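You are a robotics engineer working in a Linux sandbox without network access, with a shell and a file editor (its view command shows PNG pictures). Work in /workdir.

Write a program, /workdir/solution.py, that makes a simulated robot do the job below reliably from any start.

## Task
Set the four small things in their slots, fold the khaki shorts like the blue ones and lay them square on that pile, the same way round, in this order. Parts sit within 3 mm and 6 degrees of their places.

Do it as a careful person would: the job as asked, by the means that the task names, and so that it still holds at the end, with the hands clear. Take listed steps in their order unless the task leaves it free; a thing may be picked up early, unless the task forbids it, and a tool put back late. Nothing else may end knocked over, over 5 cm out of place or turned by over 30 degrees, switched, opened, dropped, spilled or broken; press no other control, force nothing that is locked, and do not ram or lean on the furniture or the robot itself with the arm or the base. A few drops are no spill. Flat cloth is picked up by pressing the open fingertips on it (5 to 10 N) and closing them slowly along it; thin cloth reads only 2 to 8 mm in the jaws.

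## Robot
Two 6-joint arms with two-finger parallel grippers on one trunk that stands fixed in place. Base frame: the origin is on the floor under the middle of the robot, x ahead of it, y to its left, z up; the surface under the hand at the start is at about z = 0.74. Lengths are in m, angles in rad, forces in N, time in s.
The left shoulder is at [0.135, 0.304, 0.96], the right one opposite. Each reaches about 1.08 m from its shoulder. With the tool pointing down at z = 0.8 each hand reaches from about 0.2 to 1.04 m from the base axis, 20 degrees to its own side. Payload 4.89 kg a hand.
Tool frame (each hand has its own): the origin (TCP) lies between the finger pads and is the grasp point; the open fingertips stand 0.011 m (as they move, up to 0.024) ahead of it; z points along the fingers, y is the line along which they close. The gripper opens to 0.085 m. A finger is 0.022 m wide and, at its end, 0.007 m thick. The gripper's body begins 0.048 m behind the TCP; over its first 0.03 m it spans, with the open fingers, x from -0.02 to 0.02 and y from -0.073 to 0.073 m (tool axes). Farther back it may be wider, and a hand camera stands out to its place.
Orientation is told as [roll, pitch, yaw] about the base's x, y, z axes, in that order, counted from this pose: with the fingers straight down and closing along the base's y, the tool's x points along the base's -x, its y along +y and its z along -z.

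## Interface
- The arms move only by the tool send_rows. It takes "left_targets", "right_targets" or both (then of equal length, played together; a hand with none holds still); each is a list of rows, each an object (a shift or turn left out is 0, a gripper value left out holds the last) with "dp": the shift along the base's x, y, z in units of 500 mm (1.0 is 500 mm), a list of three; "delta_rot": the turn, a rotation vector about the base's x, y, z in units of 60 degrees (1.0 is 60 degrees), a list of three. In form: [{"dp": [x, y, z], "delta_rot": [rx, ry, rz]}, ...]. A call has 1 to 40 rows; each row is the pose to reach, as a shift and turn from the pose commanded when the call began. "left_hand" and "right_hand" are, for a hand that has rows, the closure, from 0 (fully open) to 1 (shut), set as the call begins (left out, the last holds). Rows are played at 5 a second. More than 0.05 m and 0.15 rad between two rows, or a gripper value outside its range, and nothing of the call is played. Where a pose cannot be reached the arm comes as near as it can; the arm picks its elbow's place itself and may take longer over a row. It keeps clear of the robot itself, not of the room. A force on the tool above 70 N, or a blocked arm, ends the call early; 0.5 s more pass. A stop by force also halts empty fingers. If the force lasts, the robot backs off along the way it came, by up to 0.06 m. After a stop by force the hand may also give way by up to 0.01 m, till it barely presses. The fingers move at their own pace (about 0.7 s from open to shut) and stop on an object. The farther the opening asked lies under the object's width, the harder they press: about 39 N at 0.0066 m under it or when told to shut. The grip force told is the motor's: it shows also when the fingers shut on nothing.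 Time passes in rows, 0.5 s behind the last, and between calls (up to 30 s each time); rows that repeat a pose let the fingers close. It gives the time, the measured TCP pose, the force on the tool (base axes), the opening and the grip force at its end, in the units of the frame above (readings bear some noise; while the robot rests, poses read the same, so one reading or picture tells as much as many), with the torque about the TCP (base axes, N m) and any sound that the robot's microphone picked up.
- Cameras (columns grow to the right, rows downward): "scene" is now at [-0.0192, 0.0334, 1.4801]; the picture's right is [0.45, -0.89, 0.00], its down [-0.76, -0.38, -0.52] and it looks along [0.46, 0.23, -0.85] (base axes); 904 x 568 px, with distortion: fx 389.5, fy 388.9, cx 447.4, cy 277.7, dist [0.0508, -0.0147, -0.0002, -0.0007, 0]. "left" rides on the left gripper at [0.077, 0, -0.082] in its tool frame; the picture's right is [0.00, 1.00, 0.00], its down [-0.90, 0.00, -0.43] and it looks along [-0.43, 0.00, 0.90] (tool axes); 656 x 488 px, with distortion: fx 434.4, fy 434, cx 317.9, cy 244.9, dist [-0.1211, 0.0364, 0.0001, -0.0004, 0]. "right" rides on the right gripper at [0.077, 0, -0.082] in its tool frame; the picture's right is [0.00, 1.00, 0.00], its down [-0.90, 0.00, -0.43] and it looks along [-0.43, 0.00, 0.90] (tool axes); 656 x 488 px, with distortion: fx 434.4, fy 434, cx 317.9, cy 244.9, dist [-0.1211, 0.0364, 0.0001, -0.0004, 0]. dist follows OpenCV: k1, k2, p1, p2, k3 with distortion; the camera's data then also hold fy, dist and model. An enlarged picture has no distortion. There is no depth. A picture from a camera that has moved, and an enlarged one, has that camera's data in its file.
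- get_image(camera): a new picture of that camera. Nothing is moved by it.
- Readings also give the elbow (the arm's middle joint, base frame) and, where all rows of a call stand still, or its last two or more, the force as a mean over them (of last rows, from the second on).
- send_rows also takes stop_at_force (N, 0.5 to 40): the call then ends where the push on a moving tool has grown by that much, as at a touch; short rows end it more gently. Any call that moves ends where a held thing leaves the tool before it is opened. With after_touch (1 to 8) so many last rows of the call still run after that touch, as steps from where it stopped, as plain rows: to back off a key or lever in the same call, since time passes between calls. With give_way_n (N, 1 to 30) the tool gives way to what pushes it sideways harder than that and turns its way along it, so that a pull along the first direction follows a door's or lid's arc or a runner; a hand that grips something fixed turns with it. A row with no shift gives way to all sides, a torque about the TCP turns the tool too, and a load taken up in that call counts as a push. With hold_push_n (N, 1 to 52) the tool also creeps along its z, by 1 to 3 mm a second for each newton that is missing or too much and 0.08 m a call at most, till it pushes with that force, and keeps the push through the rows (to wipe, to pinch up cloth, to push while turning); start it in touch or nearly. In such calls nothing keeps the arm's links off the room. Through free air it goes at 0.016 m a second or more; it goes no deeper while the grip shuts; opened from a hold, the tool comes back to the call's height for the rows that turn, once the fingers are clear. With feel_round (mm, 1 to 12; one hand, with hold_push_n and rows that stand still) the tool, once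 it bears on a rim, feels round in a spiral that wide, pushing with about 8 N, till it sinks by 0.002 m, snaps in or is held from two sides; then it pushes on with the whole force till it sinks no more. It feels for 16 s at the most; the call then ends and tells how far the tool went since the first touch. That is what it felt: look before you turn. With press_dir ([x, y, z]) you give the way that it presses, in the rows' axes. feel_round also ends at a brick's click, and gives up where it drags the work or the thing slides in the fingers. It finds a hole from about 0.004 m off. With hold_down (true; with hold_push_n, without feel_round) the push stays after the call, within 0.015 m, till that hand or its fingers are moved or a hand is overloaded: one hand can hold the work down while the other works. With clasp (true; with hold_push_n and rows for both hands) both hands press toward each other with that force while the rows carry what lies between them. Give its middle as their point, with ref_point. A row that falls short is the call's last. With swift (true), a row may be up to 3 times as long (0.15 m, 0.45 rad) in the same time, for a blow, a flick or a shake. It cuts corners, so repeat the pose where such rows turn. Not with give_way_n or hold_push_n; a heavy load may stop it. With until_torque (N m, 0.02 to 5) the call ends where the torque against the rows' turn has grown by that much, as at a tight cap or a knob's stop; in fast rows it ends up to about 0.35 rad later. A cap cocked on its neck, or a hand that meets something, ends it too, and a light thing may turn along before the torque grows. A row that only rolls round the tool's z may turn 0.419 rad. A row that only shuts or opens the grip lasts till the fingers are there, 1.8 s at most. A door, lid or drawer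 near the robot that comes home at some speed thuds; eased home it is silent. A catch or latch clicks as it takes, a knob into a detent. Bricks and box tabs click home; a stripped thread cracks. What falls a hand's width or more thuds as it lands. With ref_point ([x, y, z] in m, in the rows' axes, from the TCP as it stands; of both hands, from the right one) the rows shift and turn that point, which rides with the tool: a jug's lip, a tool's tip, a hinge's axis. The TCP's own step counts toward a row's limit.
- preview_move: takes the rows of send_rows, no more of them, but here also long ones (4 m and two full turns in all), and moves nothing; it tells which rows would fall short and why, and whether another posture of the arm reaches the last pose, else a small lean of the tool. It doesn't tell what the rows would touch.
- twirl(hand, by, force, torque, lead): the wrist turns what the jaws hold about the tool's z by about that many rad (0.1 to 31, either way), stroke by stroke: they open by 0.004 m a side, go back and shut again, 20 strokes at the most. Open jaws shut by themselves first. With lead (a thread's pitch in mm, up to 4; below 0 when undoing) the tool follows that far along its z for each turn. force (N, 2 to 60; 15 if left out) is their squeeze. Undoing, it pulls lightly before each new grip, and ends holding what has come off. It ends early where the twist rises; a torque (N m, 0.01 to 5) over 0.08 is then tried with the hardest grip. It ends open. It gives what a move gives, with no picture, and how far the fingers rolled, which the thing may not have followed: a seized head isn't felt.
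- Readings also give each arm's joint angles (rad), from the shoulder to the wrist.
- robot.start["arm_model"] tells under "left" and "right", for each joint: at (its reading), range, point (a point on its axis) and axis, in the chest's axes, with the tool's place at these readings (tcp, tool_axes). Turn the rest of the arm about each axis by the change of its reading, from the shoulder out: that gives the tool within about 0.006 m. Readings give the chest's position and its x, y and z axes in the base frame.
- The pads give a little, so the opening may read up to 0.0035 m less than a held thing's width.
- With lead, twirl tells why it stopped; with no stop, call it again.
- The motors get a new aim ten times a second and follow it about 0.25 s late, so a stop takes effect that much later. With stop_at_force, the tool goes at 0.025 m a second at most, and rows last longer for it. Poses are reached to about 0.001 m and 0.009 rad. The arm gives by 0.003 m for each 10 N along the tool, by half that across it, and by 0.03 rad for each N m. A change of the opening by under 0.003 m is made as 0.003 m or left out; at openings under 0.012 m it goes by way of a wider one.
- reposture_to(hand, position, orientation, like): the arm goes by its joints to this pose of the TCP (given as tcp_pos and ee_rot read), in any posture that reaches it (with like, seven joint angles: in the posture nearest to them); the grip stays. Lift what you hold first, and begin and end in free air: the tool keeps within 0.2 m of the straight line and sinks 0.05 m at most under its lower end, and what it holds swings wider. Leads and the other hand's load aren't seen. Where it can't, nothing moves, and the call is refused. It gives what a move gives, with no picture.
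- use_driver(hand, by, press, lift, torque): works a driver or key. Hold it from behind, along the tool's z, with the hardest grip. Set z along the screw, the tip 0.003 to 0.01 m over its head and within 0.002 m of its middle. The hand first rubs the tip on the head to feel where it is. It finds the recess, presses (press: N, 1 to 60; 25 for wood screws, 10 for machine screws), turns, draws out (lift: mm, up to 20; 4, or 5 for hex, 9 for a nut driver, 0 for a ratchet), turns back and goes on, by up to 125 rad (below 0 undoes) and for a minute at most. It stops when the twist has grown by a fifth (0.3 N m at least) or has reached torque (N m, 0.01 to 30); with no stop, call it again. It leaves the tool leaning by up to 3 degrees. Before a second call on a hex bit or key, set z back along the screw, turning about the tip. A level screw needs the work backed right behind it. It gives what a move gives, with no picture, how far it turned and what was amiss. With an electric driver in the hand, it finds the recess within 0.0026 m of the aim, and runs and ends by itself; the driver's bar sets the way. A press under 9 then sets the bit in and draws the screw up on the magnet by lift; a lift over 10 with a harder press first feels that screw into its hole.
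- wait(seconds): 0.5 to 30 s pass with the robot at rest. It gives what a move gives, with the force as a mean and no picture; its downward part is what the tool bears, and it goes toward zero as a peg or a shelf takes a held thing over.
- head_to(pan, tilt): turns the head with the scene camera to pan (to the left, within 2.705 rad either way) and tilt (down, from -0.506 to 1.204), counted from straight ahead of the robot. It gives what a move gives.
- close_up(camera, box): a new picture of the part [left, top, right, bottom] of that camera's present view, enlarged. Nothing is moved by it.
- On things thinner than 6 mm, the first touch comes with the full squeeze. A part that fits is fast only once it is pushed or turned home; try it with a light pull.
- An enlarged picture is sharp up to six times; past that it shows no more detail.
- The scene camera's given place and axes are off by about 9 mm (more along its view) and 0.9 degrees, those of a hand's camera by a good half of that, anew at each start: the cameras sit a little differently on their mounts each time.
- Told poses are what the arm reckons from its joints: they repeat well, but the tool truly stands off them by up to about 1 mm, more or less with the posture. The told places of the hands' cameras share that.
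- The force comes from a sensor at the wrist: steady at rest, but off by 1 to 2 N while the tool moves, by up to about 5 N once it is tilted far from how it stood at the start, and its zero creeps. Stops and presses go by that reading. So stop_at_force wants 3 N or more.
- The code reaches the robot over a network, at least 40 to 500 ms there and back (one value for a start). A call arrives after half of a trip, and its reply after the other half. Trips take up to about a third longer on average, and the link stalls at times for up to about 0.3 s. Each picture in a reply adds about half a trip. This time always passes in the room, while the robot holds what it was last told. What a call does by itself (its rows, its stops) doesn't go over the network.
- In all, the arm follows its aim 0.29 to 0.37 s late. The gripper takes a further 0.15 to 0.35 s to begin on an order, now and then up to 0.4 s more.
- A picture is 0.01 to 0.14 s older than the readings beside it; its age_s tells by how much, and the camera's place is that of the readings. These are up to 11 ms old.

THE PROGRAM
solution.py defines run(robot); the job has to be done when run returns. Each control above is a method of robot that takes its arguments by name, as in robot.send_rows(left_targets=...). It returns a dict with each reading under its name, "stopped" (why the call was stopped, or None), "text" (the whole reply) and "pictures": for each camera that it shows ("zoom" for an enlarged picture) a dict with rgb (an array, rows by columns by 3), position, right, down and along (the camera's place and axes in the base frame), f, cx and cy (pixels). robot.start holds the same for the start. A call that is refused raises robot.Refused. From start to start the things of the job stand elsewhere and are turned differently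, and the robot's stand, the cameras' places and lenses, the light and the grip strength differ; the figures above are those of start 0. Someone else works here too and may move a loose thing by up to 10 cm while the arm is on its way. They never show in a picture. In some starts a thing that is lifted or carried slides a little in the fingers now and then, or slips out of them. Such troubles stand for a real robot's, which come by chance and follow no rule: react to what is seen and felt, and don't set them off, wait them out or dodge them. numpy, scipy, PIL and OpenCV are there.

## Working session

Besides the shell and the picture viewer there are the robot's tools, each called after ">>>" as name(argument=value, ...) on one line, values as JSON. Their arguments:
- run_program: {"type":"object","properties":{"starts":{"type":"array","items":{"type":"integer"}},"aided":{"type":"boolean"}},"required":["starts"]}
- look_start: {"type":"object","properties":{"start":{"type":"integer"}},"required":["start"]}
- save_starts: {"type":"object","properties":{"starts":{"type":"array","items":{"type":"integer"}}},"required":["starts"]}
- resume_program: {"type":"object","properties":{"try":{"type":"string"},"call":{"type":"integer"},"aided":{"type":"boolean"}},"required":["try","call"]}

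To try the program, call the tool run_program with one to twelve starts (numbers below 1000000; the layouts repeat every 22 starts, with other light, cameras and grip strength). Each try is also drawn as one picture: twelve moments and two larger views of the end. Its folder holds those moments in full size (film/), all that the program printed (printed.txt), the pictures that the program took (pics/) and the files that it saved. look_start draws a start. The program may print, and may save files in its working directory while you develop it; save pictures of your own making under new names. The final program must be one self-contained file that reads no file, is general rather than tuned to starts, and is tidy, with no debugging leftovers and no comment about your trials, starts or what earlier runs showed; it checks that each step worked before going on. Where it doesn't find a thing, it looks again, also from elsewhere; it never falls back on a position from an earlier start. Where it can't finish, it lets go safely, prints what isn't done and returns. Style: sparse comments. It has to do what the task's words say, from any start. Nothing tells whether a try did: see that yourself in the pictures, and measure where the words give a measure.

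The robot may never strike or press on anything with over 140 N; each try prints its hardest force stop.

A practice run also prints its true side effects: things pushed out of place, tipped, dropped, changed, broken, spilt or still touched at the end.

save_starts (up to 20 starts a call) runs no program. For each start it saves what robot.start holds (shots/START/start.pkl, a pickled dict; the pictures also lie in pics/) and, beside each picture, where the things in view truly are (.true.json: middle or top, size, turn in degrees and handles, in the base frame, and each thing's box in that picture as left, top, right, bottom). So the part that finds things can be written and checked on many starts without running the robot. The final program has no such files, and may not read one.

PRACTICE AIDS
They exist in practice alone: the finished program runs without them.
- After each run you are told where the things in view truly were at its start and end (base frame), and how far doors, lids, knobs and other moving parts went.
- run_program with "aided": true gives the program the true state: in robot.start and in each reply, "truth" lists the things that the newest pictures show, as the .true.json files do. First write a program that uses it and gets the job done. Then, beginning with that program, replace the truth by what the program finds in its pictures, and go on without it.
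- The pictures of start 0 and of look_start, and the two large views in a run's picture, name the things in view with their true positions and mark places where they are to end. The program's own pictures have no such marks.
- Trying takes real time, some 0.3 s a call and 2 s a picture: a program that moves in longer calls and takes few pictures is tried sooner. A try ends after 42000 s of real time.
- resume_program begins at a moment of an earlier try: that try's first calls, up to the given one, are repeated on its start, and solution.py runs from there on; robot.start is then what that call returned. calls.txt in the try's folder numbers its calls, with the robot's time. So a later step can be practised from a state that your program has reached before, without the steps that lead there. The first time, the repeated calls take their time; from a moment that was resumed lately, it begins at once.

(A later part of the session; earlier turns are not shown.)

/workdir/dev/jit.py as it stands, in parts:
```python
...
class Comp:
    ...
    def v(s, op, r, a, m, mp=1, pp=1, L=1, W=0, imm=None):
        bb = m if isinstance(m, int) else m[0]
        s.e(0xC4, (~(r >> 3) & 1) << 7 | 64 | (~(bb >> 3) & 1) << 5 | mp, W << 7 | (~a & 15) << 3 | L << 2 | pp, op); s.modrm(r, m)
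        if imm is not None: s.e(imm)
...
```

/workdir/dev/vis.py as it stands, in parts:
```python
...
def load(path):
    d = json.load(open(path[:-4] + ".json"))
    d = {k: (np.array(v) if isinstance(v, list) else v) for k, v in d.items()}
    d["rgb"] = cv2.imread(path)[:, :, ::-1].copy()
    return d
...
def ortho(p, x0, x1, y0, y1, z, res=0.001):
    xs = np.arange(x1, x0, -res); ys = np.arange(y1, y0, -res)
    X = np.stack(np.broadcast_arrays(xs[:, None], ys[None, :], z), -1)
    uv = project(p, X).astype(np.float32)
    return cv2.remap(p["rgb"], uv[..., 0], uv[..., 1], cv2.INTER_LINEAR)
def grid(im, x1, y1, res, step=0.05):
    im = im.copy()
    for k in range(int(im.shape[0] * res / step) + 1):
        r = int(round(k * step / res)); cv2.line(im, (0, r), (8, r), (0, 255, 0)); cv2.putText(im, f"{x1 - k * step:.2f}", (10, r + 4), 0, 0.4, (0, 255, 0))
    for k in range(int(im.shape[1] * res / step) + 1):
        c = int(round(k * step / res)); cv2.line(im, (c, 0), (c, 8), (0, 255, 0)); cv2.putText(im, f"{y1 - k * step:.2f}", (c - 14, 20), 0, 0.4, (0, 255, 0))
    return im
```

View /workdir/pics/m.png

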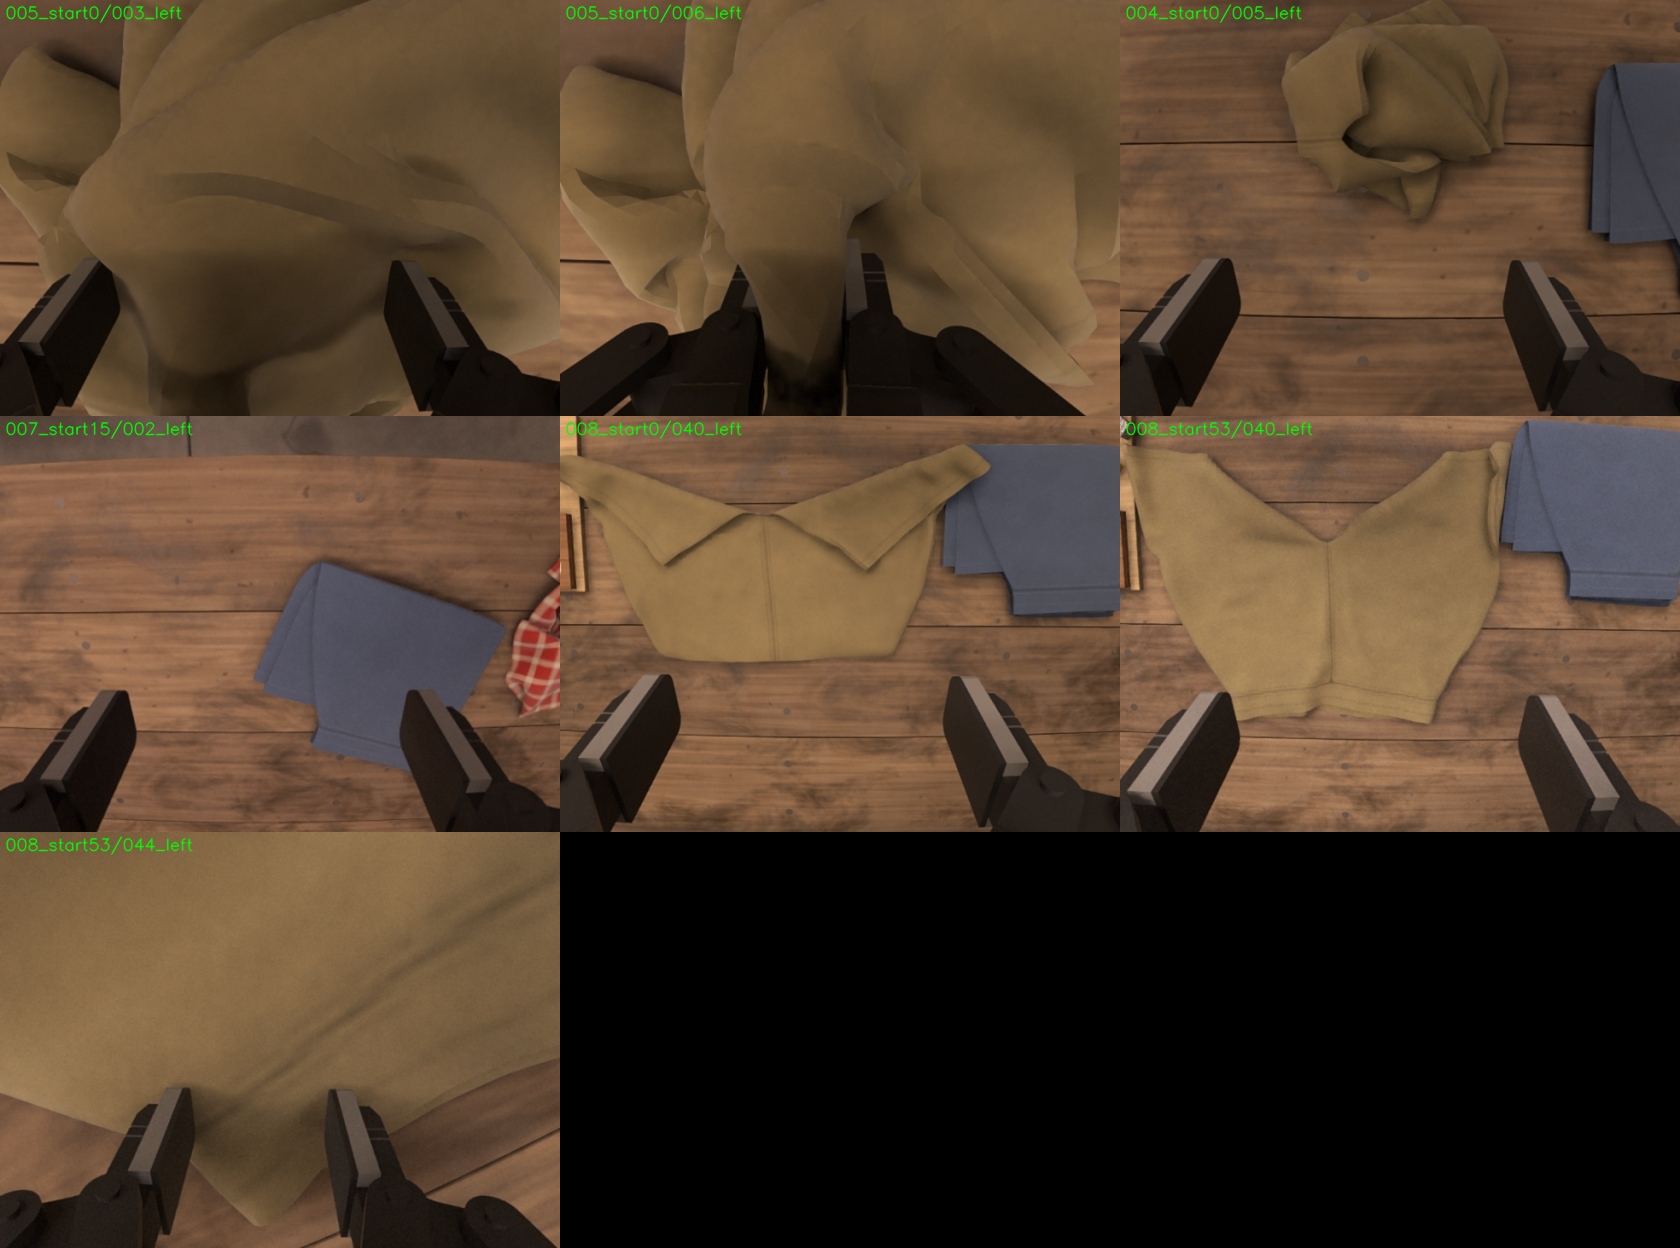

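```bash
cd /workdir; python3 - <<'E'
import json,glob,re,numpy as np
P={};B={};Hp={}
for f in sorted(glob.glob('shots/*/pics/*.true.json')):
    s=int(f.split('/')[1])%22
    for t in json.load(open(f))['things']:
        if 'pile' in t['name'] or 'blue' in t['name']: P[s]=t
        if t['name']=='small board': B[s]=t['centre']
        if t['name'].startswith('khaki'): Hp[s]=t['centre']
for s in range(22):
    p=P.get(s)
    print(s,B.get(s),Hp.get(s),p and (p['centre'],p.get('yaw'),p.get('size')))
print(next(iter(P.values())))
E
grep -h -i -o "pile[^}]*}" runs/00[67]*/printed.txt | head; grep -h "top_z" runs/008_start{53,66,88,110,28,6}/printed.txt | grep -E "lies_open': 0.[5-9]" | cut -c1-260
```

```text
0 [0.395, 0.03, 0.746] [0.359, 0.504, 0.775] None
1 [0.495, 0.03, 0.746] [0.459, 0.504, 0.775] None
2 [0.395, 0.13, 0.746] [0.359, 0.604, 0.775] None
3 [0.445, 0.18, 0.746] [0.409, 0.654, 0.775] None
4 None [0.789, -0.128, 0.775] None
5 [0.745, 0.08, 0.746] [0.709, 0.554, 0.775] None
6 [0.495, 0.08, 0.746] [0.461, 0.596, 0.775] None
7 [0.445, 0.08, 0.746] [0.409, 0.554, 0.775] None
8 [0.445, 0.08, 0.746] [0.409, 0.554, 0.775] None
9 [0.395, 0.13, 0.746] [0.322, -0.149, 0.775] None
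10 [0.495, 0.13, 0.746] [0.459, 0.604, 0.775] None
11 [0.445, 0.08, 0.746] [0.411, 0.596, 0.775] None
12 [0.845, 0.08, 0.746] [0.782, -0.186, 0.775] None
13 [0.395, 0.13, 0.746] [0.359, 0.604, 0.775] None
14 [0.495, 0.23, 0.746] [0.459, 0.704, 0.775] None
15 [0.845, 0.08, 0.746] [0.798, -0.177, 0.775] None
16 [0.745, 0.08, 0.746] [0.697, -0.192, 0.775] None
17 [0.495, 0.08, 0.746] [0.461, 0.596, 0.775] None
18 [0.495, 0.13, 0.746] [0.459, 0.604, 0.775] None
19 [0.445, 0.08, 0.746] [0.381, -0.189, 0.775] None
20 [0.445, 0.08, 0.746] [0.411, 0.596, 0.775] None
21 [0.445, 0.18, 0.746] [0.396, -0.078, 0.775] None
   cloth {'centre': [0.53, 0.556, 0.746], 'top_z': 0.781, 'own_corners': [[0.318, 0.808, 0.753], [0.308, 0.234, 0.765], [0.762, 0.393, 0.748], [0.758, 0.726, 0.755]], 'lies_open': 0.8, 'neck': [0.745, 0.553, 0.742]}
   cloth {'centre': [0.571, 0.532, 0.777], 'top_z': 0.945, 'own_corners': [[0.35, 0.82, 0.765], [0.421, 0.231, 0.765], [0.761, 0.391, 0.937], [0.788, 0.649, 0.755]], 'lies_open': 0.68, 'neck': [0.753, 0.484, 0.799]}
   cloth {'centre': [0.497, 0.452, 0.748], 'top_z': 0.799, 'own_corners': [[0.325, 0.108, 0.791], [0.311, 0.78, 0.798], [0.707, 0.649, 0.747], [0.712, 0.289, 0.756]], 'lies_open': 0.7, 'neck': [0.711, 0.465, 0.743]}
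   cloth {'centre': [0.54, 0.429, 0.782], 'top_z': 0.958, 'own_corners': [[0.367, 0.174, 0.773], [0.348, 0.741, 0.787], [0.739, 0.54, 0.748], [0.707, 0.29, 0.95]], 'lies_open': 0.51, 'neck': [0.705, 0.379, 0.82]}
   cloth {'centre': [0.492, 0.475, 0.747], 'top_z': 0.799, 'own_corners': [[0.316, 0.15, 0.792], [0.361, 0.807, 0.787], [0.678, 0.693, 0.748], [0.709, 0.32, 0.754]], 'lies_open': 0.69, 'neck': [0.702, 0.502, 0.743]}
   cloth {'centre': [0.541, 0.448, 0.781], 'top_z': 0.953, 'own_corners': [[0.43, 0.148, 0.755], [0.414, 0.744, 0.798], [0.72, 0.585, 0.75], [0.71, 0.325, 0.937]], 'lies_open': 0.5, 'neck': [0.7, 0.417, 0.824]}Traceback (most recent call last):
  File "<stdin>", line 12, in <module>
StopIteration
```

```bash
cd /workdir; cat dev/jit.py | head -60; python3 - <<'E'
import pickle
d=pickle.load(open('shots/0/start.pkl','rb'))
print([k for k in d]); print({k:(v if k!='rgb' else v.shape) for k,v in d['pictures']['scene'].items()})
print(d['arm_model']['left'])
E
for f in runs/008_start0/pics/0{09,34}_scene.json; do cat $f; echo; done
```

```text
"""Tiny compiler: Python subset -> x86-64 AVX2. Types: i, f (4 lanes), F (double*), V (vec4*), I (int64*)."""
import ast, ctypes, inspect, mmap, struct, textwrap
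import numpy as np

IR = [8, 9, 10, 11, 6, 7, 1]
RBX = 3


class Comp:
    def __init__(s, fn):
        s.g = fn.__globals__
        s.t = ast.parse(textwrap.dedent(inspect.getsource(fn))).body[0]
        s.b = bytearray(); s.var = {}; s.n = 0; s.const = {}; s.lab = []; s.fix = []; s.loops = []
        s.args = [(a.arg, a.annotation.value) for a in s.t.args.args]
        for a, t in s.args:
            s.slot(a, t)
        s.e(0x53, 0x48, 0x89, 0xFB)
        s.end = s.label()
        s.block(s.t.body)
        s.put(s.end); s.e(0xC5, 0xF8, 0x77, 0x5B, 0xC3)
        for p, l in s.fix:
            s.b[p:p + 4] = struct.pack("<i", s.lab[l] - p - 4)

    def e(s, *x): s.b += bytes(x)
    def label(s): s.lab.append(None); return len(s.lab) - 1
    def put(s, l): s.lab[l] = len(s.b)
    def jump(s, l, cc=None):
        s.e(0xE9) if cc is None else s.e(0x0F, 0x80 + cc)
        s.fix.append((len(s.b), l)); s.e(0, 0, 0, 0)
    def slot(s, name, t):
        if name not in s.var:
            s.var[name] = (s.n * 32, t); s.n += 1
        assert s.var[name][1] == t, (name, t, s.var[name])
        return (RBX, s.var[name][0])
    def k(s, v):
        v = tuple(v) if isinstance(v, (tuple, list)) else (float(v),) * 4
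        key = repr(v)
        s.const[key] = v
        return s.slot(key, "f")
    def modrm(s, r, m):
        if isinstance(m, int): s.e(0xC0 | (r & 7) << 3 | m & 7)
        else:
            assert m[0] & 7 != 4
            s.e(0x80 | (r & 7) << 3 | m[0] & 7); s.b += struct.pack("<i", m[1])
    def g64(s, op, r, m):
        bb = m if isinstance(m, int) else m[0]
        s.e(0x48 | (r >> 3) << 2 | bb >> 3, *op); s.modrm(r, m)
    def v(s, op, r, a, m, mp=1, pp=1, L=1, W=0, imm=None):
        bb = m if isinstance(m, int) else m[0]
        s.e(0xC4, (~(r >> 3) & 1) << 7 | 64 | (~(bb >> 3) & 1) << 5 | mp, W << 7 | (~a & 15) << 3 | L << 2 | pp, op); s.modrm(r, m)
        if imm is not None: s.e(imm)
    def perm(s, r, a, imm): s.v(0x01, r, 0, a, mp=3, W=1, imm=imm)
    def cval(s, n):
        if isinstance(n, ast.Constant): return n.value
        if isinstance(n, ast.Name) and n.id not in s.var: return s.g[n.id]
        if isinstance(n, ast.UnaryOp) and isinstance(n.op, ast.USub):
            c = s.cval(n.operand); return None if c is None else -c
    def ty(s, n):
        c = s.cval(n)
        if c is not None: return "i" if isinstance(c, int) else "f"
['stopped', 'text', 'clock', 'left_tcp_pos', 'left_ee_rot', 'left_force', 'left_torque', 'left_width', 'left_gripper_force', 'left_joint angles', 'left_elbow', 'right_tcp_pos', 'right_ee_rot', 'right_force', 'right_torque', 'right_width', 'right_gripper_force', 'right_joint angles', 'right_elbow', 'chest position', 'chest axes', 'head pan, tilt', 'pictures', 'arm_model']
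{'position': array([-0.0192,  0.0334,  1.4801]), 'right': array([ 0.4466, -0.8947,  0.    ]), 'down': array([-0.7647, -0.3817, -0.5191]), 'along': array([ 0.4645,  0.2318, -0.8547]), 'f': 389.5, 'cx': 447.4, 'cy': 277.7, 'fy': 388.9, 'dist': array([ 0.0508, -0.0147, -0.0002, -0.0007,  0.    ]), 'model': 'radial', 'age_s': 0.079, 'rgb': (568, 904, 3)}
{'at': [-0.57282, -0.06056, 0.0, 1.81793, 1.75667, 1.5708, -0.57282], 'range': [[-2.96706, 2.96706], [-1.65806, 1.95477], [0.0, 0.0], [0.03491, 2.86234], [-1.15192, 4.76475], [-2.96706, 2.96706], [-3.05433, 3.05433]], 'point': [[0.06, 0.42, 0.0], [0.1348, 0.304, 0.0], [0.1348, 0.304, 0.0], [0.0422, 0.4002, 0.4242], [0.3659, 0.6089, 0.3515], [0.4347, 0.5022, 0.3515], [0.5187, 0.5564, 0.2514]], 'axis': [[0.0, 0.0, -1.0], [-0.542, 0.8404, 0.0], [0.0, 0.0, 0.0], [-0.542, 0.8404, 0.0], [0.542, -0.8404, 0.0], [0.8404, 0.542, -0.0007], [0.0006, 0.0004, 1.0]], 'slides': [False, False, False, False, False, False, False], 'tcp': [0.5186, 0.5563, 0.1094], 'tool_axes': [[-1.0, -0.0001, 0.0006], [-0.0001, 1.0, -0.0004], [-0.0006, -0.0004, -1.0]]}
{"position": [0.0191, 0.0003, 1.5429], "right": [0.0014, -1.0, 0.0001], "down": [-0.3455, -0.0006, -0.9384], "along": [0.9384, 0.0013, -0.3455], "f": 389.5, "cx": 447.4, "cy": 277.7, "fy": 388.9, "dist": [0.0508, -0.0147, -0.0002, -0.0007, 0], "model": "radial", "age_s": 0.079}
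{"position": [-0.001, 0.0359, 1.5032], "right": [0.3888, -0.9213, 0.0], "down": [-0.6281, -0.265, -0.7316], "along": [0.6741, 0.2844, -0.6817], "f": 389.5, "cx": 447.4, "cy": 277.7, "fy": 388.9, "dist": [0.0508, -0.0147, -0.0002, -0.0007, 0], "model": "radial", "age_s": 0.083}
```

```bash
cd /workdir; cat > /tmp/p.py <<'E'
import sys; sys.path.insert(0,'dev')
from vis import *
import glob
ims=[]
for f in ['runs/004_start0/pics/002_left.png']+sorted(glob.glob('runs/00[67]*/pics/002_left.png')):
    p=load(f); x1,y1=p['position'][0]+.45,1.3
    im=ortho(p,x1-.75,x1,y1-.75,y1,.772,.002)
    r,g,b=[im[...,i].astype(int) for i in range(3)]
    m=(b>r+5).astype(np.uint8); m=cv2.morphologyEx(m,cv2.MORPH_OPEN,np.ones((5,5)))
    cs,_=cv2.findContours(m,0,1); c=max(cs,key=cv2.contourArea)
    (u,v),(w,h),a=cv2.minAreaRect(c); print(f,round(x1-v*.002,3),round(y1-u*.002,3),round(w*.002,3),round(h*.002,3),round(a,1))
    im=grid(im,x1,y1,.002,.1); cv2.putText(im,f.split('/')[1],(100,360),0,.6,(255,255,0)); ims.append(im)
while len(ims)%4: ims.append(ims[0]*0)
cv2.imwrite('pics/m.png',np.vstack([np.hstack(ims[i:i+4]) for i in range(0,len(ims),4)])[...,::-1])
E
python3 /tmp/p.py; cat runs/006_start4/printed.txt | head -c 600
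```

```text
runs/004_start0/pics/002_left.png 0.411 0.879 0.225 0.296 87.9
runs/006_start12/pics/002_left.png 0.97 0.941 0.301 0.268 7.1
Traceback (most recent call last):
  File "solution.py", line 9, in run
    bx, by, _ = T["small board"]["centre"]
                ~^^^^^^^^^^^^^^^
KeyError: 'small board'Traceback (most recent call last):
  File "/tmp/p.py", line 10, in <module>
    cs,_=cv2.findContours(m,0,1); c=max(cs,key=cv2.contourArea)
                                    ~~~^^^^^^^^^^^^^^^^^^^^^^^^
ValueError: max() iterable argument is empty
```

View /workdir/pics/m.png

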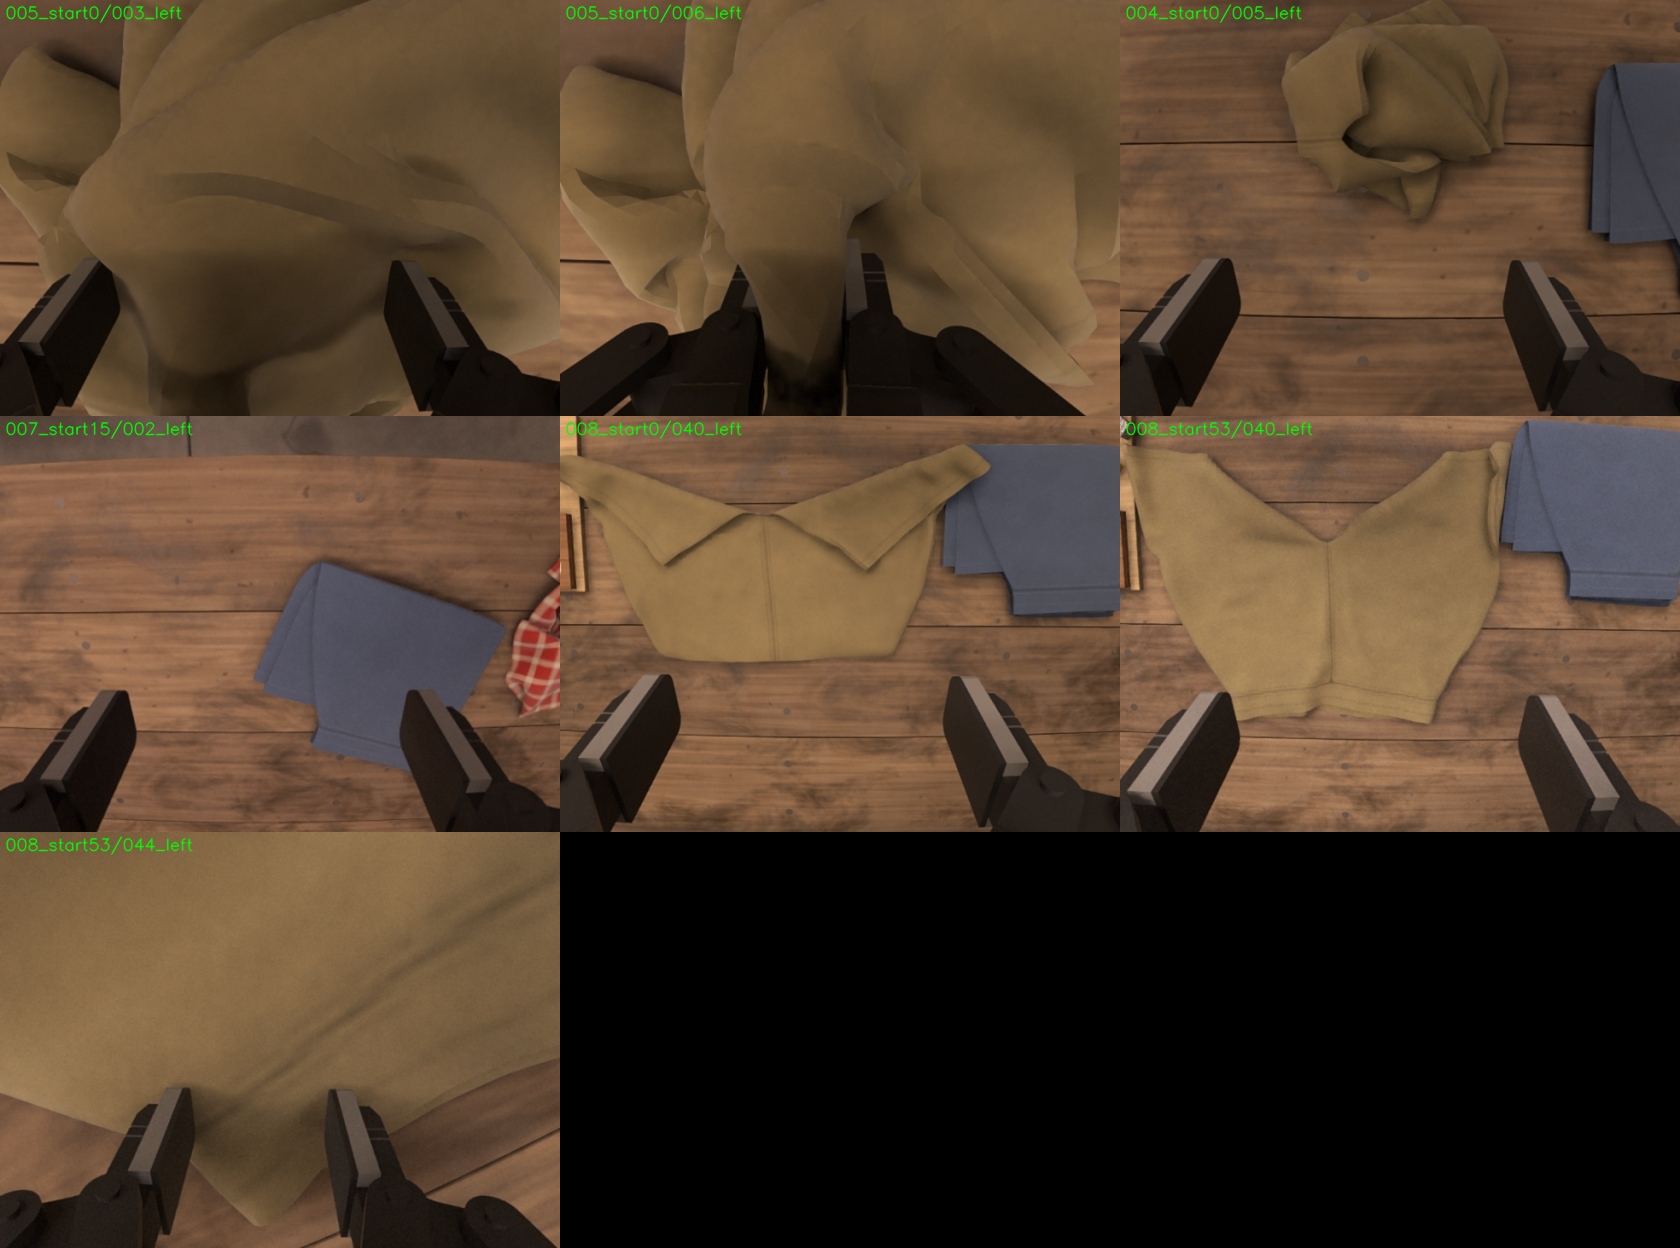

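```bash
cd /workdir; sed -i 's/m=(b>r+5)/m=((b>r*0.92)\&(b>g)\&(b>35))/' /tmp/p.py; python3 /tmp/p.py
```

```text
runs/004_start0/pics/002_left.png 0.431 0.881 0.27 0.3 88.7
runs/006_start12/pics/002_left.png 0.97 0.942 0.306 0.273 7.0
runs/006_start14/pics/002_left.png 0.524 1.12 0.307 0.274 4.3
runs/006_start17/pics/002_left.png 0.571 0.939 0.274 0.306 90.0
runs/006_start5/pics/002_left.png 0.837 0.964 0.291 0.258 1.7
runs/006_start9/pics/002_left.png 0.409 0.985 0.304 0.275 1.9
runs/007_start15/pics/002_left.png 0.94 0.935 0.305 0.269 18.4
runs/007_start21/pics/002_left.png 0.52 1.03 0.272 0.304 84.3
```

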